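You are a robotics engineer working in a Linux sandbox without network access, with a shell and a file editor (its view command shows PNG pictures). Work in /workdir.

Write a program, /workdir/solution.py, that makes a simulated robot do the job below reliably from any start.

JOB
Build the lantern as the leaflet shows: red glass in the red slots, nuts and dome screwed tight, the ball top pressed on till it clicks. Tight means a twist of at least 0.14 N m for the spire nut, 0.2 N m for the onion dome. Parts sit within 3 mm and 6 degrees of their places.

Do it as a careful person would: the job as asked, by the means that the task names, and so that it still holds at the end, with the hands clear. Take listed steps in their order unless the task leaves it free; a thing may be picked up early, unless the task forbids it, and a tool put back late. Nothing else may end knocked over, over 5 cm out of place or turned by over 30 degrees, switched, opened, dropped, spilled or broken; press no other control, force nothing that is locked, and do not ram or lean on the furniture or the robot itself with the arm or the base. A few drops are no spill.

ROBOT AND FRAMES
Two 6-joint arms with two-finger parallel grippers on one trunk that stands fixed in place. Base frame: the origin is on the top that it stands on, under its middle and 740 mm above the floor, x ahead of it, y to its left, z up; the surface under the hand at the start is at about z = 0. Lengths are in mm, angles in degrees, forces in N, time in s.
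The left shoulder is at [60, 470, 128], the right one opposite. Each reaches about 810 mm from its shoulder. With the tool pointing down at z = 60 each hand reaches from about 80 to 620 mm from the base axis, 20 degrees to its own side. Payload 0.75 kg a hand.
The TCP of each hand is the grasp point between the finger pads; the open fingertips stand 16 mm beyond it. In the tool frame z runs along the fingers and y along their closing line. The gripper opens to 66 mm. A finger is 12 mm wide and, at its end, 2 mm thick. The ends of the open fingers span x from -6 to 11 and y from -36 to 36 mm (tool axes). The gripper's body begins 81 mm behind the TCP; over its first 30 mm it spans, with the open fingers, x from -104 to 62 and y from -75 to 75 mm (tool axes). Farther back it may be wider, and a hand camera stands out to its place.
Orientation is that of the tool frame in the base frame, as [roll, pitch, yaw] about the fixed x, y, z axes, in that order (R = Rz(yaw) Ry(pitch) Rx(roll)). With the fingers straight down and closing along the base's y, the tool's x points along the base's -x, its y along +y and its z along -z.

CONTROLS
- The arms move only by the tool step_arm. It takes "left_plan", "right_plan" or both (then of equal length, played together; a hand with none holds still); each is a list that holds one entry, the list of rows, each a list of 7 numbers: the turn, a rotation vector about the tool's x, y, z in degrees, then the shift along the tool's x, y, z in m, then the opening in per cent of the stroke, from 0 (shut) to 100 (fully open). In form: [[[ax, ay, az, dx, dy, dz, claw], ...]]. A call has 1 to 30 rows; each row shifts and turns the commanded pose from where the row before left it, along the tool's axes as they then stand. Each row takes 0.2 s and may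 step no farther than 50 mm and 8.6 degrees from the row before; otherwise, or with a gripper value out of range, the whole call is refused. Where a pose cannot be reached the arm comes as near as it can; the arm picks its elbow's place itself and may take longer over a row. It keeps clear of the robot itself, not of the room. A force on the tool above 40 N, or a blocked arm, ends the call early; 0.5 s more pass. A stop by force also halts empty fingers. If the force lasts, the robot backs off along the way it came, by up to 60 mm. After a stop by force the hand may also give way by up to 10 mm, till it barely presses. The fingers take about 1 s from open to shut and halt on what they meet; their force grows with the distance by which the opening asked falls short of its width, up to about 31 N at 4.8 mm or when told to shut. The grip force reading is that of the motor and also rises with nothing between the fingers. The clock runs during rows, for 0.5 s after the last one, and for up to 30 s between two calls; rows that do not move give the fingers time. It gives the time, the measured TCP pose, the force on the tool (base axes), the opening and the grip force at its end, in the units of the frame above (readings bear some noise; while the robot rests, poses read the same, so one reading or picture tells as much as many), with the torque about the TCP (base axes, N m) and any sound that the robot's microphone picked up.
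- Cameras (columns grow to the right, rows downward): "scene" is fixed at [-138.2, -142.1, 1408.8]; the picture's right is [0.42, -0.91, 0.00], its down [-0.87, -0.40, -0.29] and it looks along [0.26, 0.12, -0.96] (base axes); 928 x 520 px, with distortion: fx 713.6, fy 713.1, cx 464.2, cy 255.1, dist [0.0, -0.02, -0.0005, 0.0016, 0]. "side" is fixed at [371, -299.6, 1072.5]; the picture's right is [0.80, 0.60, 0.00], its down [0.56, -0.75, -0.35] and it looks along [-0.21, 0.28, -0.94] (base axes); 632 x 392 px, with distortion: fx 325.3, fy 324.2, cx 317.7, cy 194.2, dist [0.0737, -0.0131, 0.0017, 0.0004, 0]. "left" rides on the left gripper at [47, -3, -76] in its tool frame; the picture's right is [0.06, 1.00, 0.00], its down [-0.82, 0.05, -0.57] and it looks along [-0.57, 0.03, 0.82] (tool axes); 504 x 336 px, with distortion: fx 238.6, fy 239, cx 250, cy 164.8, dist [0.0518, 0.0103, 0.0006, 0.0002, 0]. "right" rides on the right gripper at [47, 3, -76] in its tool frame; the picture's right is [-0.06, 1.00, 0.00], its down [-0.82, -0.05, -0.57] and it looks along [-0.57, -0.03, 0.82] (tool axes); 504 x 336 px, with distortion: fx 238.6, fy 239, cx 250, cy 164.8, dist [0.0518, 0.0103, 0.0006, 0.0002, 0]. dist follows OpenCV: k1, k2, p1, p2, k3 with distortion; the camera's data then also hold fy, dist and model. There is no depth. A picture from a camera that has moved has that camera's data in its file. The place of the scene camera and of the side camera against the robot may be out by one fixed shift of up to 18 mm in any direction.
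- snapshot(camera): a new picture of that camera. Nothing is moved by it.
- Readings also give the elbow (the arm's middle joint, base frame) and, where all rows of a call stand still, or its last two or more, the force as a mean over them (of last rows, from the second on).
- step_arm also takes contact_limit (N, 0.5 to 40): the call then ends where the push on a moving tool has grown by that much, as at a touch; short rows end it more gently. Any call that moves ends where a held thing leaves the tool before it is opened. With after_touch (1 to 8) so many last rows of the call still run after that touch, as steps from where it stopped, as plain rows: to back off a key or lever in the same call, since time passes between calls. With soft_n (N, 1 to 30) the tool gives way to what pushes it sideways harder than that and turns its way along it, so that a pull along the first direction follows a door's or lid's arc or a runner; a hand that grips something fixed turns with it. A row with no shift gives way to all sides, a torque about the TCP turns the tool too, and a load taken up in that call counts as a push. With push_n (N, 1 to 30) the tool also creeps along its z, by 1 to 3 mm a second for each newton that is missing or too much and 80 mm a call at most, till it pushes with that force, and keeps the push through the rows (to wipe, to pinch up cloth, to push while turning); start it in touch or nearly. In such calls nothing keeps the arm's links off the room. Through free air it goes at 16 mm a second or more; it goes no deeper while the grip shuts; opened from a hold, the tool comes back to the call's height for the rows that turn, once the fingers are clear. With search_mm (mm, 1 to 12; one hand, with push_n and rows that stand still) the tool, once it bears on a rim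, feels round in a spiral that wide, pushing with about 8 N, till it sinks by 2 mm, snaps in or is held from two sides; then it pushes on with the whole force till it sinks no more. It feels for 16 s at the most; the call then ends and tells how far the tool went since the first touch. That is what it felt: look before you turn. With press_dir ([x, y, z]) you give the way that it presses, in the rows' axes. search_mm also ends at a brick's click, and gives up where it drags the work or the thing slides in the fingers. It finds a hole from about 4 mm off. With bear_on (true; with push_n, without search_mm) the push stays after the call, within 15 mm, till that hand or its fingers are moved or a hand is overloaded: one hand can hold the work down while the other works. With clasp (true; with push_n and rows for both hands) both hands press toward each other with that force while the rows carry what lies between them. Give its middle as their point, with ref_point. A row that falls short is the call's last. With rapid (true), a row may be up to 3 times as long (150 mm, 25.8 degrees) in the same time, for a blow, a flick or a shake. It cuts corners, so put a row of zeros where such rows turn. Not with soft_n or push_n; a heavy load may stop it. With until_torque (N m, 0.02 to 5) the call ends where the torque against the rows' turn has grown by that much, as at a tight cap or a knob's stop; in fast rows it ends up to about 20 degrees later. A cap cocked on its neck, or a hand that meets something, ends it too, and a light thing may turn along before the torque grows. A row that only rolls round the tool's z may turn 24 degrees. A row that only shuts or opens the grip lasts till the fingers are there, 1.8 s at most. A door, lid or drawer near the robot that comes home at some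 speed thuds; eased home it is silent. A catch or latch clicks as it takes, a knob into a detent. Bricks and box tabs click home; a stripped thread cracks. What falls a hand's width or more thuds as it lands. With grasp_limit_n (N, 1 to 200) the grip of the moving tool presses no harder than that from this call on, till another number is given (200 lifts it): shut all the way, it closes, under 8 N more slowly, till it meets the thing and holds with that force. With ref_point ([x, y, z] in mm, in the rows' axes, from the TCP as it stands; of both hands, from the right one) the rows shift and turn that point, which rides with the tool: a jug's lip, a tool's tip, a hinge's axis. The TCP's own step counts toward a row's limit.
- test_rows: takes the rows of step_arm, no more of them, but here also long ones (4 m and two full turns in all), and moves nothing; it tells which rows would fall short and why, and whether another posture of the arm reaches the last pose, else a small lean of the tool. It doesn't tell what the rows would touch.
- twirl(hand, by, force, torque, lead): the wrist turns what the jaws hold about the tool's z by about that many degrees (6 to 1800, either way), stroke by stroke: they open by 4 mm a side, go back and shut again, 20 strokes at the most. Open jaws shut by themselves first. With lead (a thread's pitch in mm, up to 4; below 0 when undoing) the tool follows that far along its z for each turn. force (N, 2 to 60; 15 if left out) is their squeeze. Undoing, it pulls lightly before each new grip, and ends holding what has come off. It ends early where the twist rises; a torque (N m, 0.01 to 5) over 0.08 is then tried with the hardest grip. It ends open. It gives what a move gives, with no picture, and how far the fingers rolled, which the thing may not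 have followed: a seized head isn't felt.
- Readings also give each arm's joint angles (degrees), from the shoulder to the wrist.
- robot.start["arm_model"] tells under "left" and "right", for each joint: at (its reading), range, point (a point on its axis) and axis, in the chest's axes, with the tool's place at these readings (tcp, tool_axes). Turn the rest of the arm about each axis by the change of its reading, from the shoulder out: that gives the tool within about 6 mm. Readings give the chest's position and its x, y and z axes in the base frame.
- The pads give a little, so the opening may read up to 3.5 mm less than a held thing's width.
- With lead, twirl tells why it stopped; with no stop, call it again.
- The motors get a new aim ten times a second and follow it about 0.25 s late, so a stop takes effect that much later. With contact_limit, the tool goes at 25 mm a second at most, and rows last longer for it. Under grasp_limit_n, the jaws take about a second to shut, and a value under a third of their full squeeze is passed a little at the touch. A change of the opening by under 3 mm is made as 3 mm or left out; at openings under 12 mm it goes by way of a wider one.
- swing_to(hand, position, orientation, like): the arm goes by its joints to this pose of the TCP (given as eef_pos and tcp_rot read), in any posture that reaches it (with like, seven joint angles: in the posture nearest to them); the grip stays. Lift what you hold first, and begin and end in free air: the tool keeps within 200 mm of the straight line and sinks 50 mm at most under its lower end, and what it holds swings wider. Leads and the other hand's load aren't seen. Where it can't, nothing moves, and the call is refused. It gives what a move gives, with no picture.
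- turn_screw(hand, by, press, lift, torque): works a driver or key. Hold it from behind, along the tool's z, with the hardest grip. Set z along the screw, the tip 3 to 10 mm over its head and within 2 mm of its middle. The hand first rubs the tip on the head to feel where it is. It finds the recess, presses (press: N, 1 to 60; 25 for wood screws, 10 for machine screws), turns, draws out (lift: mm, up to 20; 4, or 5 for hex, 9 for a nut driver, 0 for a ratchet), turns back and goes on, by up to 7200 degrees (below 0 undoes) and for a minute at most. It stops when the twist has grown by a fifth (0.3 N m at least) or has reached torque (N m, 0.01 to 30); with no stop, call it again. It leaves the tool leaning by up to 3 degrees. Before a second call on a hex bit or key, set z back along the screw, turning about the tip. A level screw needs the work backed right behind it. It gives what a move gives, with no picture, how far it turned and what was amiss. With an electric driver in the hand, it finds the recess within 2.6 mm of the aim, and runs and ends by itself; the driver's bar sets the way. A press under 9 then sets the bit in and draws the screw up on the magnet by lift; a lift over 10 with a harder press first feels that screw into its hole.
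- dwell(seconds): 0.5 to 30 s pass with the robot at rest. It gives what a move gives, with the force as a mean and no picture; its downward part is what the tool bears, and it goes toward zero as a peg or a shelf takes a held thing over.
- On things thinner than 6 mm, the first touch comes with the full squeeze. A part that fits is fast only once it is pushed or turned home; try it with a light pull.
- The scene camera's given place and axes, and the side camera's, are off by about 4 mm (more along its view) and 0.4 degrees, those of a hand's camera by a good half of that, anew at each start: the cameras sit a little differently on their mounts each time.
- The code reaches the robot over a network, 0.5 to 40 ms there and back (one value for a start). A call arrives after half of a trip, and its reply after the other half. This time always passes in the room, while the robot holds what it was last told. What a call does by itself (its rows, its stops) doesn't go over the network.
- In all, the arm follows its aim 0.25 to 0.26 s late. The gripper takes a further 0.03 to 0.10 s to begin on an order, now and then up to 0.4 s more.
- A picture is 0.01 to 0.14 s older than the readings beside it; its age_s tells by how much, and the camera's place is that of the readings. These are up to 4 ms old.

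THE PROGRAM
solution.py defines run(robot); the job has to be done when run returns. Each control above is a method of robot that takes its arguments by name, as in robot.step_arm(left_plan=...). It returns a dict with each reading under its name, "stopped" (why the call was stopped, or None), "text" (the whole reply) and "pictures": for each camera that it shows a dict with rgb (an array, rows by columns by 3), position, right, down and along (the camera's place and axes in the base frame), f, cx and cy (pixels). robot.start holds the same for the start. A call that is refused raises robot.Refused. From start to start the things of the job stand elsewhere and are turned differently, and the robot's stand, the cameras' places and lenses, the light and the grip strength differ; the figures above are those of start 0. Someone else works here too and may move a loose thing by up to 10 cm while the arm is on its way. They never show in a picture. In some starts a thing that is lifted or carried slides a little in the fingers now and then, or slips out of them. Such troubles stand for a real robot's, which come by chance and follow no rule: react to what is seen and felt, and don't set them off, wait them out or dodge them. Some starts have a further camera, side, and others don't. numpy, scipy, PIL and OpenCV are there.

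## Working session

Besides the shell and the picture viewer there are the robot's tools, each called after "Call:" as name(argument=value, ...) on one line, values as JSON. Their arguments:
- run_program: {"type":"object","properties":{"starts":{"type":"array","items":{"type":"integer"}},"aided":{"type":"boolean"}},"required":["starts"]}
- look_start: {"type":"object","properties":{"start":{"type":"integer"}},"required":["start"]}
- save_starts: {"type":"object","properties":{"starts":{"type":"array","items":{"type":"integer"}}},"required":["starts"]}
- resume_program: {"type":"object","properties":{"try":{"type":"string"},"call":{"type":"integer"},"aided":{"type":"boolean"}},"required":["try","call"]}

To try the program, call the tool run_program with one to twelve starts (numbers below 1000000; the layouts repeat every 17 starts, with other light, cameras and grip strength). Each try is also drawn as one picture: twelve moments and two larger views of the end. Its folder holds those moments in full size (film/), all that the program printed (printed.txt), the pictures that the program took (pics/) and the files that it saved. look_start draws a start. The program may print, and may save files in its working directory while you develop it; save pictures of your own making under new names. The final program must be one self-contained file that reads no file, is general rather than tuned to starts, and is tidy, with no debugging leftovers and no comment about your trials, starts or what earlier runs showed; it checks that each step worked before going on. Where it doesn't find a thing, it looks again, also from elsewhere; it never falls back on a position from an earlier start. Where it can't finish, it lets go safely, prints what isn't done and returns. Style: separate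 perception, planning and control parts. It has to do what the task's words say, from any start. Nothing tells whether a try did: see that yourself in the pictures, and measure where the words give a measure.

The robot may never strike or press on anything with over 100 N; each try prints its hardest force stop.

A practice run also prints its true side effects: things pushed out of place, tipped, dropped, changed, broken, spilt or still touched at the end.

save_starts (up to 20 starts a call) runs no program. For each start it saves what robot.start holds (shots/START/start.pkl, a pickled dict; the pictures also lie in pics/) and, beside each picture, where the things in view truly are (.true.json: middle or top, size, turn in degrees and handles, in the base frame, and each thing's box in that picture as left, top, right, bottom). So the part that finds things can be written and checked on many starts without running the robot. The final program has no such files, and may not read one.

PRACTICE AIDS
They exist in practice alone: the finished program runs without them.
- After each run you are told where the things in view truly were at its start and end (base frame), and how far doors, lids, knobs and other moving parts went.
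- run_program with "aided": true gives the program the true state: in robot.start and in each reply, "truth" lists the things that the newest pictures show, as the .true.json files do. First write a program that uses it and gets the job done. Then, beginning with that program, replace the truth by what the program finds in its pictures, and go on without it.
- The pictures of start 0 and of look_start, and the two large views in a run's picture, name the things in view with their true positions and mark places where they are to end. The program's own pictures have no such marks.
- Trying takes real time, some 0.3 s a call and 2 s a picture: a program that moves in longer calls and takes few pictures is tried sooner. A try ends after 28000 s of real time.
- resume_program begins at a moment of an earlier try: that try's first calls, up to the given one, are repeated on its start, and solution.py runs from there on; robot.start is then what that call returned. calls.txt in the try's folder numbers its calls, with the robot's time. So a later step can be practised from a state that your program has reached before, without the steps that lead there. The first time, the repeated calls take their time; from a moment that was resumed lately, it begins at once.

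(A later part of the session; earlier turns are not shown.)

```bash
cd /workdir; ls -la . src dev runs; wc -l src/*.py dev/*.py
```

```text
.:
total 116
drwxr-xr-x  8 agent agent  4096 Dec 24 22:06 .
drwxr-xr-x 22 root  root   4096 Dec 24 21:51 ..
drwxr-xr-x  2 agent agent  4096 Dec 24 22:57 dev
drwxr-xr-x  2 agent agent  4096 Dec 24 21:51 pics
drwxr-xr-x 11 agent agent  4096 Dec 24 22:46 runs
drwxr-xr-x 19 agent agent  4096 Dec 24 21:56 shots
-rw-r--r--  1 agent agent 85639 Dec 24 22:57 solution.py
drwxr-xr-x  2 agent agent  4096 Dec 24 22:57 src
drwxr-xr-x  3 agent agent  4096 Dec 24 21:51 start0

dev:
total 116
drwxr-xr-x 2 agent agent 4096 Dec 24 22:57 .
drwxr-xr-x 8 agent agent 4096 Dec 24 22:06 ..
-rw-r--r-- 1 agent agent  934 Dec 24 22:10 an1.py
-rw-r--r-- 1 agent agent 1190 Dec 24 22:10 an2.py
-rw-r--r-- 1 agent agent 1979 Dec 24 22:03 ba0.py
-rw-r--r-- 1 agent agent  275 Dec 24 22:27 build.py
-rw-r--r-- 1 agent agent 1532 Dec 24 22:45 fake.py
-rw-r--r-- 1 agent agent 1506 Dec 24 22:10 kin0.py
-rw-r--r-- 1 agent agent 3361 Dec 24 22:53 lib.py
-rw-r--r-- 1 agent agent  674 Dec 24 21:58 mont.py
-rw-r--r-- 1 agent agent 1502 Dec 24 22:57 state.py
-rw-r--r-- 1 agent agent 1556 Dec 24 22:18 t1.py
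-rw-r--r-- 1 agent agent  642 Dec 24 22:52 t10.py
-rw-r--r-- 1 agent agent 2661 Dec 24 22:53 t11.py
-rw-r--r-- 1 agent agent 1376 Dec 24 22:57 t12.py
-rw-r--r-- 1 agent agent  964 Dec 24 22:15 t2.py
-rw-r--r-- 1 agent agent 1908 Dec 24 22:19 t3.py
-rw-r--r-- 1 agent agent  260 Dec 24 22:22 t4.py
-rw-r--r-- 1 agent agent 1453 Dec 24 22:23 t5.py
-rw-r--r-- 1 agent agent 4002 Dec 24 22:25 t6.py
-rw-r--r-- 1 agent agent  810 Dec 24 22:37 t7.py
-rw-r--r-- 1 agent agent  786 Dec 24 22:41 t8.py
-rw-r--r-- 1 agent agent  869 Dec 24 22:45 t9.py
-rw-r--r-- 1 agent agent  696 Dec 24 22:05 top.py
-rw-r--r-- 1 agent agent 2400 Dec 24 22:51 trace.py
-rw-r--r-- 1 agent agent 2392 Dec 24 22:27 x1.py
-rw-r--r-- 1 agent agent 1123 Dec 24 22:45 x2.py
-rw-r--r-- 1 agent agent 2139 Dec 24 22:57 x3.py
-rw-r--r-- 1 agent agent  792 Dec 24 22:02 zoom.py

runs:
total 44
drwxr-xr-x 11 agent agent 4096 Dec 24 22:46 .
drwxr-xr-x  8 agent agent 4096 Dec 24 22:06 ..
drwxr-xr-x  4 agent agent 4096 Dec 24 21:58 002_start0
drwxr-xr-x  4 agent agent 4096 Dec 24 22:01 003_start0
drwxr-xr-x  4 agent agent 4096 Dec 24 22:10 004_start0
drwxr-xr-x  4 agent agent 4096 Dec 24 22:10 004_start2
drwxr-xr-x  4 agent agent 4096 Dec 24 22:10 004_start4
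drwxr-xr-x  4 agent agent 4096 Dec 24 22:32 005_start0
drwxr-xr-x  4 agent agent 4096 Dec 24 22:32 005_start2
drwxr-xr-x  4 agent agent 4096 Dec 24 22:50 006_start0
drwxr-xr-x  4 agent agent 4096 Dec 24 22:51 006_start2

src:
total 104
drwxr-xr-x 2 agent agent  4096 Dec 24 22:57 .
drwxr-xr-x 8 agent agent  4096 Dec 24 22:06 ..
-rw-r--r-- 1 agent agent 10177 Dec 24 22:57 a_geometry.py
-rw-r--r-- 1 agent agent  4509 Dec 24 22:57 b_parts.py
-rw-r--r-- 1 agent agent 10222 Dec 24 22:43 c_tracker.py
-rw-r--r-- 1 agent agent  9674 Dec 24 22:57 d_world.py
-rw-r--r-- 1 agent agent  8673 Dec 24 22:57 e_search.py
-rw-r--r-- 1 agent agent 11218 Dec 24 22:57 f_planner.py
-rw-r--r-- 1 agent agent  7504 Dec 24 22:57 g_control.py
-rw-r--r-- 1 agent agent 10518 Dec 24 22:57 h_lookout.py
-rw-r--r-- 1 agent agent  7094 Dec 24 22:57 i_handling.py
   248 src/a_geometry.py
    91 src/b_parts.py
   188 src/c_tracker.py
   211 src/d_world.py
   156 src/e_search.py
   199 src/f_planner.py
   152 src/g_control.py
   206 src/h_lookout.py
   138 src/i_handling.py
    21 dev/an1.py
    22 dev/an2.py
    27 dev/ba0.py
     4 dev/build.py
    24 dev/fake.py
    28 dev/kin0.py
    61 dev/lib.py
    14 dev/mont.py
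    23 dev/state.py
    26 dev/t1.py
    12 dev/t10.py
    45 dev/t11.py
    17 dev/t12.py
    14 dev/t2.py
    33 dev/t3.py
     6 dev/t4.py
    30 dev/t5.py
    37 dev/t6.py
    11 dev/t7.py
    10 dev/t8.py
    10 dev/t9.py
    12 dev/top.py
    45 dev/trace.py
    45 dev/x1.py
    21 dev/x2.py
    40 dev/x3.py
    18 dev/zoom.py
  2245 total
```

```bash
cd /workdir; cat src/a_geometry.py src/b_parts.py
```

```text
"""Builds the candle lantern with two arms and their hand cameras.

Lengths are in mm and angles in degrees. A pose is a 4 x 4 matrix; a twist is a shift (3)
followed by a rotation vector (3).
"""
import itertools
from functools import cached_property

import cv2
import numpy as np
from scipy.spatial import ConvexHull
from scipy.spatial.transform import Rotation

RAD = np.pi / 180


# ======================================================================================
# Geometry
# ======================================================================================

def pose(shift=(0, 0, 0), rotation=None):
    T = np.eye(4)
    T[:3, 3] = shift
    if rotation is not None:
        T[:3, :3] = rotation
    return T


def turn(axis, angle):
    """The pose that turns about the axis 0 (x), 1 (y) or 2 (z)."""
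    T = np.eye(4)
    i, j = (axis + 1) % 3, (axis + 2) % 3
    T[i, i] = T[j, j] = np.cos(angle * RAD)
    T[j, i] = np.sin(angle * RAD)
    T[i, j] = -T[j, i]
    return T


def planar(x, y, yaw=0.0, z=0.0):
    return pose((x, y, z)) @ turn(2, yaw)


def inverse(T):
    return pose(-T[:3, :3].T @ T[:3, 3], T[:3, :3].T)


def carry(T, points):
    return np.asarray(points, float) @ T[:3, :3].T + T[:3, 3]


def from_twist(twist):
    return pose(twist[:3], cv2.Rodrigues(np.asarray(twist[3:], float) * RAD)[0])


def to_twist(T):
    return np.r_[T[:3, 3], Rotation.from_matrix(T[:3, :3]).as_rotvec(degrees=True)]


def adjoint(T):
    """The matrix that takes a twist about the frame T to the same twist about the frame that T is given in."""
    A = np.kron(np.eye(2), T[:3, :3])
    A[:3, 3:] = np.cross(T[:3, 3], T[:3, :3].T).T * RAD
    return A


def unit(v):
    return v / (np.linalg.norm(v, axis=-1, keepdims=True) + 1e-12)


def heading(v):
    return np.arctan2(v[1], v[0]) / RAD


def wrap(angle, period=360.0):
    return (angle + period / 2) % period - period / 2


def angle_between(a, b):
    return np.arccos(np.clip(unit(a) @ unit(b), -1, 1)) / RAD


def polar(radius, angle, z=0.0):
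    return np.array([radius * np.cos(angle * RAD), radius * np.sin(angle * RAD), z])


def lifted(T, height):
    return pose((0, 0, height)) @ T


class Block:
    """A convex solid with flat faces, given by its corners."""

    def __init__(self, corners, weight=1.0):
        self.corners = np.asarray(corners, float)
        self.weight = weight
        hull = ConvexHull(self.corners)
        self.planes = np.unique(hull.equations.round(5), axis=0)
        self.triangles = self.corners[hull.simplices]
        self.edges = []
        for face, neighbours in enumerate(hull.neighbors):
            for k, other in enumerate(neighbours):
                n1, n2 = hull.equations[face, :3], hull.equations[other, :3]
                if other > face and n1 @ n2 < 0.99:
                    a, b = self.corners[np.delete(hull.simplices[face], k)]
                    self.edges.append((a, b, n1, n2))

    def moved(self, T):
        return Block(carry(T, self.corners), self.weight)

    def surface(self, spacing):
        points = []
        for a, b, c in self.triangles:
            steps = np.linspace(0, 1, 2 + int(np.linalg.norm([b - a, c - b, a - c], axis=1).max() / spacing))
            u, v = np.meshgrid(steps, steps)
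            points.append(a + np.outer(u[u + v < 1.001], b - a) + np.outer(v[u + v < 1.001], c - a))
        return np.vstack(points)

    def edge_samples(self, eye, pitch):
        """Rows of point, tangent, outward direction and outline flag, for the edges seen from the eye."""
        rows = []
        for a, b, n1, n2 in self.edges:
            front1, front2 = n1 @ (eye - a) > 0, n2 @ (eye - a) > 0
            if front1 or front2:
                rows.append(line_samples(a, b, n1 + n2, front1 != front2, eye, pitch))
        return rows


class Lathe:
    """A turned solid about an upright axis; the profile (radius, z) runs up the outside."""

    def __init__(self, profile, at=(0, 0, 0), weight=1.0):
        self.profile = np.asarray(profile, float)
        self.at = np.asarray(at, float)
        self.weight = weight
        step = np.diff(self.profile, axis=0)
        self.normals = unit(np.c_[step[:, 1], -step[:, 0]])
        self.cones = np.array([[*self.at[:2], a[1] + self.at[2], b[1] + self.at[2], a[0], (b[0] - a[0]) / (b[1] - a[1])]
                               for a, b in zip(self.profile, self.profile[1:]) if b[1] > a[1]])

    def moved(self, T):
        return Lathe(self.profile, carry(T, self.at), self.weight)

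    def surface(self, spacing):
        rings = [ring for a, b in zip(self.profile, self.profile[1:])
                 for ring in np.linspace(a, b, 2 + int(np.linalg.norm(b - a) / spacing))]
        return self.at + [polar(r, angle, z) for r, z in rings
                          for angle in np.linspace(0, 360, 5 + int(2 * np.pi * r / spacing))]

    def edge_samples(self, eye, pitch):
        rows = []
        for x, y, z0, z1, r0, slope in self.cones:
            away = eye[:2] - (x, y)
            cosine = (r0 + slope * (eye[2] - z0)) / (np.hypot(*away) + 1e-9)
            for side in (-1, 1) if abs(cosine) < 1 else ():
                out = polar(1, heading(away) + side * np.arccos(cosine) / RAD)
                a, b = (x, y, z0) + r0 * out, (x, y, z1) + (r0 + slope * (z1 - z0)) * out
                rows.append(line_samples(a, b, out - (0, 0, slope), True, eye, pitch))
        for (r, z), n1, n2 in zip(self.profile[1:], self.normals, self.normals[1:]):
            centre = self.at + (0, 0, z)
            count = max(8, int(2 * np.pi * r / (pitch * np.linalg.norm(eye - centre))))
            angles = np.arange(count) * 2 * np.pi / count
            out = np.c_[np.cos(angles), np.sin(angles), np.zeros(count)]
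            points = centre + r * out
            normals = [n[0] * out + (0, 0, n[1]) for n in (n1, n2)]
            front1, front2 = [np.sum(n * (eye - points), axis=1) > 0 for n in normals]
            outline = front1 != front2
            tangents = np.c_[-out[:, 1], out[:, 0], out[:, 2]]
            rows.append(np.c_[points, tangents, normals[0] + normals[1], outline][outline | (front1 & (n1 @ n2 < 0.75))])
        return rows


def line_samples(a, b, outward, outline, eye, pitch):
    count = int(np.linalg.norm(unit(a - eye) - unit(b - eye)) / pitch + 0.6)
    points = a + (b - a) * ((np.arange(count) + 0.5) / max(count, 1))[:, None]
    return np.c_[points, np.tile([*unit(b - a), *outward, outline], (count, 1))]


def box(xs, ys, zs, weight=1.0):
    return Block(list(itertools.product(xs, ys, zs)), weight)


def hexagon(radius, zs, weight=1.0):
    return Block([polar(radius, 60 * k, z) for k in range(6) for z in zs], weight)


class Shape:
    """A rigid set of solids."""

    def __init__(self, solids):
        self.solids = list(solids)
        blocks = [s.planes for s in self.solids if isinstance(s, Block)]
        self.planes = np.vstack(blocks + [np.zeros((0, 4))])
        self.first_plane = np.cumsum([0] + [len(b) for b in blocks])[:-1]
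        self.cones = np.vstack([s.cones for s in self.solids if isinstance(s, Lathe)] + [np.zeros((0, 6))])
        corners = [s.corners for s in self.solids if isinstance(s, Block)]
        corners += [[(x + r, y + r, z1), (x - r, y - r, z0)]
                    for x, y, z0, z1, r0, k in self.cones for r in [max(r0, r0 + k * (z1 - z0))]]
        low, high = np.vstack(corners).min(axis=0), np.vstack(corners).max(axis=0)
        self.low, self.high = low, high
        self.centre, self.radius = (low + high) / 2, np.linalg.norm(high - low) / 2

    @cached_property
    def cloud(self):
        """Points spread over the surface."""
        spacing = np.clip((self.radius / 60) ** 2, 3, 20)
        points = np.vstack([solid.surface(spacing) for solid in self.solids])
        return points[np.unique((points / spacing).round(), axis=0, return_index=True)[1]]

    def contains(self, points):
        inside = np.zeros(len(points), bool)
        if len(self.planes):
            depths = points @ self.planes[:, :3].T + self.planes[:, 3]
            inside |= (np.maximum.reduceat(depths, self.first_plane, axis=1) <= 0).any(axis=1)
        for x, y, z0, z1, r0, slope in self.cones:
            z = points[:, 2]
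            inside |= (z >= z0) & (z <= z1) & (np.hypot(points[:, 0] - x, points[:, 1] - y) <= r0 + slope * (z - z0))
        return inside

    def hit(self, eye, ends, reach=1.0, shrink=0.0):
        """Which of the rays from the eye through the ends meet a solid within reach times their length."""
        result = np.zeros(len(ends), bool)
        near = np.linalg.norm(np.cross(unit(ends - eye), self.centre - eye), axis=1) < self.radius - min(shrink, 0)
        d = (ends - eye)[near] + 1e-9
        met = np.zeros(len(d), bool)
        if len(self.planes):
            rate = d @ self.planes[:, :3].T
            t = -(self.planes[:, :3] @ eye + self.planes[:, 3] + shrink) / rate
            enter = np.maximum.reduceat(np.where(rate < 0, t, 0), self.first_plane, axis=1)
            leave = np.minimum.reduceat(np.where(rate > 0, t, reach), self.first_plane, axis=1)
            met |= (np.maximum(enter, 0) < np.minimum(leave, reach)).any(axis=1)
        if len(self.cones):
            x, y, z0, z1, r0, slope = self.cones.T
            dx, dy, dz = d.T[:, :, None]
            ta, tb = (z0 + shrink / 4 - eye[2]) / dz, (z1 - shrink / 4 - eye[2]) / dz
            enter, leave = np.maximum(np.minimum(ta, tb), 0), np.minimum(np.maximum(ta, tb), reach)
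            ox, oy, r = eye[0] - x, eye[1] - y, r0 - shrink + slope * (eye[2] - z0)
            a = dx * dx + dy * dy - (slope * dz) ** 2
            b = ox * dx + oy * dy - r * slope * dz
            c = ox * ox + oy * oy - r * r
            nearest = np.clip(-b / np.maximum(a, 1e-9), enter, np.maximum(enter, leave))
            met |= ((enter < leave) & ((a * nearest + 2 * b) * nearest + c < 0)).any(axis=1)
        result[near] = met
        return result

    def edge_samples(self, eye, pitch):
        rows = [np.c_[r, np.full(len(r), s.weight)] for s in self.solids if s.weight for r in s.edge_samples(eye, pitch)]
        return np.vstack(rows + [np.zeros((0, 11))])


# ======================================================================================
# The kit and the gripper
# ======================================================================================

PLATE_TOP, SLOT_TOP, COLUMN_TOP, ROOF_TOP = 16.0, 26.0, 112.0, 116.0
LONG_ROD, SHORT_ROD = 125.6, 91.4
ROD_CIRCLE = 62.25
SLOT_CIRCLE = ROD_CIRCLE * np.cos(30 * RAD)
RACK_TOP, RACK_PITCH = 12.0, 50.0
FULL_OPENING = 66.0


class Kind:
    """A kind of thing.

    grip: the height on its axis at which the pads cross it, its width there, and how far the fingertips go beyond.
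    period: the turn about its axis after which it looks the same; 0 for a round thing.
    lying: the height of its axis when it lies on its side.
    """

    def __init__(self, name, solids, period=0, grip=(0, 0, 0), lying=None):
        self.name, self.shape, self.period, self.lying = name, Shape(solids), period, lying
        self.grip_height, self.width, self.beyond = grip
        self.opening = min(self.width + 22, FULL_OPENING)


def rod_place(k, z=0.0):
    """The place of a rod on the base; the even ones are long."""
    return turn(2, 60 * k) @ pose((ROD_CIRCLE, 0, z))


def slot_place(k):
    return turn(2, 60 * k + 30) @ planar(SLOT_CIRCLE, 0, 90, PLATE_TOP)


def rack_place(k, yaw=0.0):
    return planar(RACK_PITCH * (k - 2.5), 0, yaw, RACK_TOP)


def slot_walls(T, gap):
    return [box((-20, 20), (side * gap, side * 4), (0, SLOT_TOP - PLATE_TOP), 0.6).moved(T) for side in (-1, 1)]


def base_solids():
    solids = [hexagon(85.6, (0, 8.5)), hexagon(80, (8.5, PLATE_TOP)),
              Lathe([(0, 16), (4.3, 16), (4.3, 21), (0, 21)], weight=0.2)]
    for k in range(6):
        top = SHORT_ROD if k % 2 else LONG_ROD
        solids.append(Lathe([(0, 16), (2.65, 16), (2.65, top - 0.7), (2, top), (0, top)]).moved(rod_place(k)))
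        solids += slot_walls(slot_place(k), 2.4)
    return solids


def roof_solids():
    holes = [Lathe([(3.51, 3.99), (3.51, 4), (3.5, 4), (3.5, 0)]).moved(rod_place(k)) for k in (0, 2, 4)]
    return [hexagon(80, (0, 4)), Lathe([(0, 4), (24.5, 4), (24.5, 28.5), (22.3, 28.5), (22.3, 0)])] + holes


BASE = Kind("base", base_solids(), 120)
LEAFLET = Kind("leaflet", [Block([(x, y, z) for x, z in ((-85, 0), (85, 0), (70, 270)) for y in (-210, 210)])], 360)
COLUMN_RACK = Kind("column rack", [box((-150, 150), (-26, 26), (0, RACK_TOP))], 180)
PANEL_RACK = Kind("panel rack", [box((-151, 151), (-34.5, 34.5), (0, RACK_TOP))]
                  + [wall for k in range(6) for wall in slot_walls(rack_place(k, 60), 2.9)], 180)
SOCKET = Kind("socket", [Lathe([(0, 0), (17.8, 0), (17.8, 3), (15.3, 6.6), (15.3, 27.5), (12.4, 27.5), (12.4, 10)])],
              grip=(23, 30.6, 6))
CANDLE = Kind("candle", [Lathe([(0, 0), (10.9, 0), (10.9, 48), (0, 48)])], grip=(39, 22, 7), lying=10.9)
COLUMN = Kind("column", [Lathe([(0, 0), (8, 0), (8, 5.4), (6, 7.4), (6, 42.5), (8, 49), (6, 55.5), (6, 86), (8, 88),
                                (8, 96), (4.4, 96), (3.1, 94.5), (3.1, 86)])], grip=(91, 16, 9), lying=8)
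PANEL = Kind("panel", [box((-22.2, 22.2), (-1.2, 1.2), (0, 92.5))], 180, grip=(82, 2.4, 9))
ROOF = Kind("roof", roof_solids(), 120, grip=(17, 49, 9))
NUT = Kind("nut", [Lathe([(0, 0), (3.5, 0), (8.7, 0), (8.7, 12), (3, 14.6), (5.5, 16.5), (6.5, 19), (5.3, 22.5),
                          (0.5, 26.3), (0, 26.3)])], grip=(8.5, 17.4, 5.5), lying=8.5)
DOME = Kind("dome", [Lathe([(0, 0), (29.3, 0), (29.3, 8.6), (29.9, 14), (28.7, 20.1), (25.1, 27), (17.3, 34), (10.1, 40.8),
                            (7, 47.7), (2.5, 47.7), (2.5, 54.5), (0, 54.5)])], grip=(12, 59.5, 8))
BALL = Kind("ball", [Lathe([(0, 0), (7.25, 0)] + [(9.9 * np.cos(a * RAD), 9.8 + 9.9 * np.sin(a * RAD))
                                                  for a in range(-45, 91, 15)])], grip=(10, 19.8, 6))

FINGERTIP, PAD_MIDDLE = 16.0, 3.0


def finger_solids(side):
    """One finger with the gripper shut, in the tool frame."""
    blade = [(x, y, FINGERTIP) for x in (-2, 8) for y in (0, 2)] + [(x, y, -50) for x in (-23, 20) for y in (3, 36)]
    knuckle = itertools.product((-23, 32), (2, 30), (-81, -52))
    return [Block(np.array(list(points)) * (1, side, 1), weight) for points, weight in ((blade, 1), (knuckle, 0))]


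FINGERS = {side: Shape(finger_solids(side)) for side in (-1, 1)}
HAND_BODY = Shape([box((-25, 35), (-75, 75), (-111, -81)), box((30, 63), (-22, 22), (-111, -70)),
                   box((-109, -25), (-23, 23), (-130, -94)), box((-40, 45), (-38, 38), (-220, -104))])
```

```bash
cd /workdir; cat src/c_tracker.py src/d_world.py
```

```text
# ======================================================================================
# Perception: fitting shapes to pictures
# ======================================================================================

class Picture:
    """A camera picture with its lens model, its table mask and its edge maps."""

    def __init__(self, data):
        self.rgb = np.asarray(data["rgb"], np.float32)
        self.height, self.width = self.rgb.shape[:2]
        self.focal = np.array([data["f"], data.get("fy", data["f"])])
        self.middle = np.array([data["cx"], data["cy"]])
        self.dist = np.array(data.get("dist", [0] * 5), float)
        smooth = cv2.GaussianBlur(self.rgb, (0, 0), 0.6)
        self.gradient = np.dstack([cv2.Scharr(smooth, -1, 1, 0), cv2.Scharr(smooth, -1, 0, 1)]) / 32
        red, green, blue = np.moveaxis(cv2.GaussianBlur(self.rgb, (0, 0), 0.8), 2, 0)
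        total = red + green + blue + 20
        self.blueness = (blue - red) / total
        self.redness = (red - 2 * green + blue) / total
        self.light = total / 3
        level = max(np.median(self.blueness[self.blueness > 0.06]), 0.09) if np.any(self.blueness > 0.06) else 0.15
        self.table = np.clip((self.blueness / level - 0.25) / 0.45, 0, 1).astype(np.float32)
        table_light = np.median(self.light[self.table > 0.7]) if np.any(self.table > 0.7) else 80
        self.robot = (self.table < 0.5) & (self.blueness > -0.06) & (self.light < 0.8 * table_light)
        self.edge_maps = {}

    def project(self, points):
        x, y = (points[:, :2] / np.maximum(points[:, 2:], 1)).T
        k1, k2, p1, p2, _ = self.dist
        r2 = x * x + y * y
        scale = 1 + np.minimum(r2, 3) * (k1 + k2 * np.minimum(r2, 3))
        return np.c_[x * scale + 2 * p1 * x * y + p2 * (r2 + 2 * x * x),
                     y * scale + 2 * p2 * x * y + p1 * (r2 + 2 * y * y)] * self.focal + self.middle

    def rays(self, pixels):
        """The directions of the pixels, with a depth of 1."""
        pixels = np.asarray(pixels, float).reshape(-1, 2)
        rays = np.c_[(pixels - self.middle) / self.focal, np.ones(len(pixels))]
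        for _ in range(6):
            rays[:, :2] += 0.85 * (pixels - self.project(rays)) / self.focal
        return rays

    def inside(self, pixels, margin=3):
        return np.all((pixels >= margin) & (pixels <= (self.width - 1 - margin, self.height - 1 - margin)), axis=-1)

    def edge_map(self, blur):
        """Per pixel: the edge strength with its doubled direction (2), and the table mask's slope (2)."""
        if blur not in self.edge_maps:
            gx, gy = self.gradient[..., :3], self.gradient[..., 3:]
            a, b = np.sum(gx * gx - gy * gy, axis=2), 2 * np.sum(gx * gy, axis=2)
            strength = np.sqrt(np.hypot(a, b)) + 1e-3
            gain = 1 / (strength * (strength + 14))
            maps = np.dstack([a * gain, b * gain, cv2.Scharr(self.table, -1, 1, 0) / 16, cv2.Scharr(self.table, -1, 0, 1) / 16])
            self.edge_maps[blur] = cv2.GaussianBlur(maps, (0, 0), blur) * np.hypot(1, blur)
        return self.edge_maps[blur]


def sample(image, pixels):
    """Bilinear values of an image at a 2-D array of pixels."""
    pixels = pixels.astype(np.float32)
    return cv2.remap(image, pixels[..., 0], pixels[..., 1], cv2.INTER_LINEAR)


def covered(others, ends, reach=1.0, shrink=0.0):
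    """Which rays from the camera to the ends meet one of the (shape, pose in the camera) pairs."""
    result = np.zeros(len(ends), bool)
    for shape, T in others:
        back = inverse(T)
        result |= shape.hit(back[:3, 3], carry(back, ends), reach, shrink)
    return result


class Outline:
    """The visible edge points of a shape at a pose in the camera, and how they move with a twist of it."""

    def __init__(self, picture, shape, T, others, spacing=3.0):
        self.picture = picture
        eye = inverse(T)[:3, 3]
        rows = shape.edge_samples(eye, spacing / picture.focal[0])
        points = carry(T, rows[:, :3])
        keep = (points[:, 2] > 20) & picture.inside(picture.project(points))
        rows, points = rows[keep], points[keep]
        keep = ~shape.hit(eye, rows[:, :3], 0.997, 0.25) & ~covered(others, points, 0.99, -0.6)
        rows, points = rows[keep], points[keep]
        self.local, self.weight = rows[:, :3], rows[:, 10]
        self.pixels = picture.project(points)
        along = unit(picture.project(points + 0.1 * rows[:, 3:6] @ T[:3, :3].T) - self.pixels)
        out = picture.project(points + 0.1 * rows[:, 6:9] @ T[:3, :3].T) - self.pixels
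        normals = along[:, ::-1] * (1, -1)
        self.normals = normals * np.where(np.sum(normals * out, axis=1) < 0, -1, 1)[:, None]
        beside = picture.rays(self.pixels + 2.5 * self.normals)
        self.on_table = (rows[:, 9] > 0) & ~covered([(shape, T)] + others, beside, 2000)
        self.motion = np.stack([(picture.project(carry(T @ from_twist(step), self.local)) - self.pixels) / 0.01
                                for step in 0.01 * np.eye(6)], axis=2)

    def scores(self, twists, blur):
        """How well the edge points lie on edges of the picture after each of the twists."""
        pick = slice(None, None, max(1, len(self.local) // 250))
        pixels = self.pixels[pick] + np.tensordot(twists, self.motion[pick], (1, 2))
        nx, ny = self.normals[pick].T
        table = 1.5 * self.on_table[pick]
        wanted = np.c_[nx * nx - ny * ny, 2 * nx * ny, nx * table, ny * table] * self.weight[pick, None]
        found = sample(self.picture.edge_map(blur), pixels)
        return found.reshape(len(twists), -1) @ wanted.ravel().astype(np.float32) / self.weight[pick].sum()

    def candidates(self, reach=4.0, step=0.5):
        """For each point, the offsets along its normal at which the picture has an edge, and their strengths."""
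        offsets = np.arange(-reach - step, reach + 1.5 * step, step)
        along = self.normals[:, None, ::-1] * (1, -1)
        pixels = self.pixels[:, None] + offsets[None, :, None] * self.normals[:, None]
        gradient = sum(sample(self.picture.gradient, pixels + k * along) for k in (-1, 0, 1)) / 3
        across, lengthwise = [np.linalg.norm(gradient[..., :3] * d[..., :1] + gradient[..., 3:] * d[..., 1:], axis=2)
                              for d in (self.normals[:, None], along)]
        left, middle, right = across[:, :-2], across[:, 1:-1], across[:, 2:]
        peak = (middle >= left) & (middle > right)
        places = offsets[1:-1] + step * np.clip((left - right) / (2 * (left + right - 2 * middle) - 1e-6), -0.5, 0.5)
        strength = np.maximum(middle - lengthwise[:, 1:-1] - 2, 0)
        strength = strength / (strength + 10)
        outer, inner = [sample(self.picture.table, pixels[:, 1:-1] + k * self.normals[:, None]) for k in (2, -1.5)]
        strength *= np.where(self.on_table[:, None], 0.35 + 1.3 * np.clip(outer - inner, 0, 1), 1)
        return places, strength * peak


class Fit:
    """A shape's pose in the camera, the information that the picture gave on it, and how well it matches."""

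    def __init__(self, T, information, match, count, cost):
        self.T, self.information, self.match, self.count, self.cost = T, information, match, count, cost


def rough_twists(outline, covariance, rng, keep=3):
    """The twists, drawn from the covariance and then bred, that bring the outline best onto edges."""
    root = np.linalg.cholesky(covariance)
    spread = np.sqrt(np.mean(np.sum((outline.motion @ root) ** 2, axis=(1, 2))))
    blur = next(b for b in (1.0, 2.0, 4.0) if spread < 3 * b or b == 4.0)
    draws, step = 1.3 * rng.standard_normal((2000 if spread > 2 else 300, 6)), 0.45
    draws[0] = 0
    while True:
        for _ in range(2):
            merit = outline.scores(draws @ root.T, blur) - 0.004 * np.sum(draws ** 2, axis=1)
            best = draws[np.argsort(-merit)[:25]]
            draws = np.vstack([best, np.repeat(best, 20, axis=0) + step * rng.standard_normal((500, 6))])
            step *= 0.7
        if blur == 1.0:
            break
        blur /= 2
    chosen = []
    for twist in best @ root.T:
        if all(np.abs(outline.motion @ (twist - other)).mean() > 0.8 for other in chosen):
            chosen.append(twist)
    return chosen[:keep]


def refine(picture, shape, expected, covariance, others, twist):
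    """Pulls the outline onto the nearest edges, starting at expected @ twist."""
    stiffness = np.linalg.inv(covariance)
    for widths in ((2.0, 1.5, 1.2, 1.0), (1.0, 0.8, 0.7, 0.7)):
        outline = Outline(picture, shape, expected @ from_twist(twist), others)
        count = len(outline.local)
        if count < 8:
            return None
        places, strengths = outline.candidates()
        slopes = np.einsum("ni,nij->nj", outline.normals, outline.motion)
        trust = outline.weight * min(1.0, (30 / count) ** 0.7) / 0.5 ** 2
        change = np.zeros(6)
        for width in widths:
            shares = strengths * np.exp(-0.5 * ((places - (slopes @ change)[:, None]) / width) ** 2)
            support = shares.sum(axis=1)
            targets = np.sum(shares * places, axis=1) / (support + 1e-9)
            weights = trust * support / (support + 0.2)
            information = slopes.T @ (slopes * weights[:, None])
            change = np.linalg.solve(information + stiffness, slopes.T @ (weights * targets) - stiffness @ twist)
        twist = to_twist(from_twist(twist) @ from_twist(change))
    match = np.average(np.minimum(shares.max(axis=1) / 0.5, 1), weights=outline.weight)
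    return Fit(expected @ from_twist(twist), information, match, count, twist @ stiffness @ twist)


def locate(picture, shape, expected, covariance, others):
    """Fits a shape near its expected pose in the camera; the covariance is that of a twist in its own axes."""
    covariance = covariance + 1e-4 * np.eye(6)
    outline = Outline(picture, shape, expected, others)
    if len(outline.local) < 8:
        return None
    starts = rough_twists(outline, covariance, np.random.default_rng(0))
    fits = [refine(picture, shape, expected, covariance, others, twist) for twist in starts]
    return max((f for f in fits if f), key=lambda f: f.match - 0.003 * f.cost, default=None)


# ======================================================================================
# Perception: the estimate of the arms' errors and of where the things are
# ======================================================================================

class Kinematics:
    """One arm. Its joints: heading, upper arm and forearm from upright, forearm roll, wrist bend, hand roll."""

    def __init__(self, start, side):
        model = start["arm_model"][side]
        shoulder, elbow, wrist = np.array(model["point"], float)[[1, 3, 5]]
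        self.shoulder = shoulder + start["chest position"]
        self.upper, self.fore = np.linalg.norm(elbow - shoulder), np.linalg.norm(wrist - elbow)
        self.hand = np.linalg.norm(model["tcp"] - wrist)

    def frames(self, q):
        """The poses of the elbow, the wrist and the tool."""
        elbow = pose(self.shoulder) @ turn(2, q[0]) @ turn(1, q[1]) @ pose((0, 0, self.upper)) @ turn(1, q[2])
        wrist = elbow @ pose((0, 0, self.fore)) @ turn(2, q[3]) @ turn(1, q[4])
        return elbow, wrist, wrist @ turn(2, q[5]) @ pose((0, 0, self.hand))

    def elbow_back(self, q):
        """The corner of the upper arm, which stands out behind the elbow."""
        return carry(pose(self.shoulder) @ turn(2, q[0]) @ turn(1, q[1]), (-59, 0, self.upper - 12))

    def forward(self, q):
        return self.frames(q)[2]

    def joints(self, T):
        """The joints for a tool pose, elbow up; None where it is out of reach."""
        d = T[:3, 3] - self.hand * T[:3, 2] - self.shoulder
        length, a, b = np.linalg.norm(d), self.upper, self.fore
        if not abs(a - b) + 1 < length < a + b:
            return None
        slope = np.arctan2(np.hypot(d[0], d[1]), d[2]) / RAD
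        upper = slope - np.arccos((a * a + length ** 2 - b * b) / (2 * a * length)) / RAD
        fore = slope + np.arccos((b * b + length ** 2 - a * a) / (2 * b * length)) / RAD
        M = (turn(2, heading(d)) @ turn(1, fore))[:3, :3].T @ T[:3, :3]
        return np.array([heading(d), upper, fore - upper, heading(M[:2, 2]),
                         np.arccos(np.clip(M[2, 2], -1, 1)) / RAD, heading((-M[2, 0], M[2, 1]))])

    @staticmethod
    def sag(q):
        """Numbers that grow with the weight on the shoulder, the elbow and the wrist."""
        upper, fore, hand = np.sin(np.cumsum(q[[1, 2, 4]]) * RAD)
        return np.array([0.7 * upper + 0.4 * fore + 0.1 * hand, 0.4 * fore + 0.1 * hand, 0.1 * hand])


class Thing:
    """A part, or a hand's camera. Its pose in its parent (a Thing, a Hand or None) is rest @ twist."""

    def __init__(self, kind, index):
        self.kind, self.index = kind, index
        self.parent, self.rest = None, np.eye(4)
        self.lost = kind is not None


class Hand:
    """What is known of one hand: its readings, and where its errors lie in the state."""

    ERRORS = (0.6, 0.8, 0.8, 1.2, 1.5, 3.0, 0.4, 0.5, 1.5)

    def __init__(self, start, side, index):
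        self.side, self.index = side, index
        self.kinematics = Kinematics(start, side)
        self.camera, self.lost = None, False
        self.read(start)

    def read(self, reply):
        rotation = Rotation.from_euler("xyz", reply[self.side + "_tcp_rot"], degrees=True).as_matrix()
        self.reading = pose(reply[self.side + "_eef_pos"], rotation)
        self.q = self.kinematics.joints(self.reading)
        self.width = reply[self.side + "_gripper_width"]


class View:
    """A hand's picture, with the joints and the opening at which it was taken."""

    def __init__(self, hand, data):
        self.hand, self.width = hand, hand.width
        self.q = hand.kinematics.joints(camera_pose(data) @ inverse(hand.camera.rest))
        self.picture = Picture(data)


def camera_pose(data):
    return pose(data["position"], Rotation.from_matrix(np.array([data["right"], data["down"], data["along"]]).T).as_matrix())


class World:
    """A Kalman filter over the joints' errors, the cameras' mounts and the poses of the things."""

    VIEW_NOISE = np.array([0.2, 0.2, 0.3, 0.07, 0.07, 0.07])

    def __init__(self, start):
        self.x, self.P = np.zeros(0), np.zeros((0, 0))
        self.things, self.hands = [], {}
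        self.far_wall, self.right_wall = 680.0, -570.0
        for side in ("left", "right"):
            hand = self.hands[side] = Hand(start, side, self.grow(Hand.ERRORS))
            axes = Rotation.from_matrix(np.array(start["arm_model"][side]["tool_axes"]).T).as_matrix()
            hand.camera = Thing(None, self.grow([1.6, 1.8, 3, 0.2, 0.2, 0.2]))
            hand.camera.parent = hand
            hand.camera.rest = inverse(pose(hand.reading[:3, 3], axes)) @ camera_pose(start["pictures"][side])

    def grow(self, sigmas):
        n = len(self.x)
        self.x = np.r_[self.x, np.zeros(len(sigmas))]
        self.P = np.pad(self.P, (0, len(sigmas)))
        self.P[n:, n:] = np.diag(np.square(sigmas))
        return np.arange(n, len(self.x))

    def add(self, kind):
        """A thing whose place is not known yet."""
        self.things.append(Thing(kind, self.grow(np.zeros(6))))
        return self.things[-1]

    def present(self, without=()):
        """The things whose places are known."""
        return [t for t in self.things if t not in without and not any(node.lost for node in lineage(t))]

    def children(self, parent):
        return [t for t in self.things if t.parent is parent and not t.lost]

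    def assembly(self, thing):
        """The shape of a thing together with all that stands on it."""
        children = self.children(thing)
        if not children:
            return thing.kind.shape
        return Shape(thing.kind.shape.solids + [s.moved(t.rest) for t in children for s in t.kind.shape.solids])

    def put(self, thing, parent, rest, sigmas):
        """Gives a thing a new parent and pose in it, and forgets what was known of its old one."""
        thing.parent, thing.rest, thing.lost = parent, rest, False
        self.x[thing.index] = self.P[thing.index] = self.P[:, thing.index] = 0
        self.loosen(thing, sigmas)

    def loosen(self, thing, sigmas):
        """Allows for a thing having moved by about this twist."""
        sigmas = np.asarray(sigmas, float)
        self.P[np.ix_(thing.index, thing.index)] += np.diag(sigmas ** 2) if sigmas.ndim == 1 else sigmas

    def joint_errors(self, hand, q, x=None):
        errors = (self.x if x is None else x)[hand.index]
        sag = errors[6:] * hand.kinematics.sag(q)
        return errors[:6] + (0, sag[0], sag[1], 0, sag[2], 0)

    def pose(self, node, view=None, x=None):
        """The true pose of a thing or a tool, now or at the time of a view."""
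        x = self.x if x is None else x
        if node is None:
            return np.eye(4)
        if isinstance(node, Hand):
            q = view.q if view and view.hand is node else node.q
            return node.kinematics.forward(q + self.joint_errors(node, q, x))
        return self.pose(node.parent, view, x) @ node.rest @ from_twist(x[node.index])

    def relative(self, thing, frame, view=None, x=None):
        return inverse(self.pose(frame, view, x)) @ self.pose(thing, view, x)

    def slopes(self, thing, frame, view=None):
        """How a thing's pose in a frame twists with the state."""
        back = inverse(self.relative(thing, frame, view))
        H = np.zeros((6, len(self.x)))
        for node in lineage(thing) ^ lineage(frame):
            for i in node.index:
                x = self.x.copy()
                x[i] += 0.01
                H[:, i] = to_twist(back @ self.relative(thing, frame, view, x)) / 0.01
        return H

    def spread(self, thing, frame, point=(0, 0, 0)):
        """The standard error of a point of a thing as seen from a frame, in mm."""
        H = self.slopes(thing, frame)
        H = H[:3] + np.cross(H[3:].T * RAD, point).T
        return np.sqrt(np.linalg.eigvalsh(H @ self.P @ H.T).max())

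    def in_view(self, view, without=()):
        """Pairs of shape and pose in the camera, for the fingers and all things."""
        back = inverse(self.pose(view.hand.camera, view))
        tool = back @ self.pose(view.hand, view)
        pairs = [(shape, tool @ pose((0, side * view.width / 2, 0))) for side, shape in FINGERS.items()]
        return pairs + [(t.kind.shape, back @ self.pose(t, view)) for t in self.present(without)]

    def fit(self, view, thing, covariance=None):
        if covariance is None:
            H = self.slopes(thing, view.hand.camera, view)
            covariance = H @ self.P @ H.T + np.diag(self.VIEW_NOISE ** 2)
        return locate(view.picture, thing.kind.shape, self.relative(thing, view.hand.camera, view), covariance,
                      self.in_view(view, [thing]))

    def absorb(self, view, thing, fit):
        """Updates the state with a fit."""
        H = self.slopes(thing, view.hand.camera, view)
        noise = np.diag(self.VIEW_NOISE ** 2)
        prior = H @ self.P @ H.T + noise + 1e-4 * np.eye(6)
        stiffness = np.linalg.inv(prior)
        gain = self.P @ H.T @ stiffness
        self.x = self.x + gain @ to_twist(inverse(self.relative(thing, view.hand.camera, view)) @ fit.T)
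        self.P = self.P - gain @ (prior - np.linalg.inv(stiffness + fit.information)) @ gain.T
        self.P = (self.P + self.P.T) / 2


def lineage(node):
    return set() if node is None else {node} | lineage(getattr(node, "parent", None))



def level_spread(T, shift, yaw, height=0.3, lean=0.2):
    """The covariance of a thing at T that may lie elsewhere on a level surface."""
    R = np.kron(np.eye(2), T[:3, :3])
    return R.T @ np.diag(np.square([shift, shift, height, lean, lean, yaw])) @ R
```

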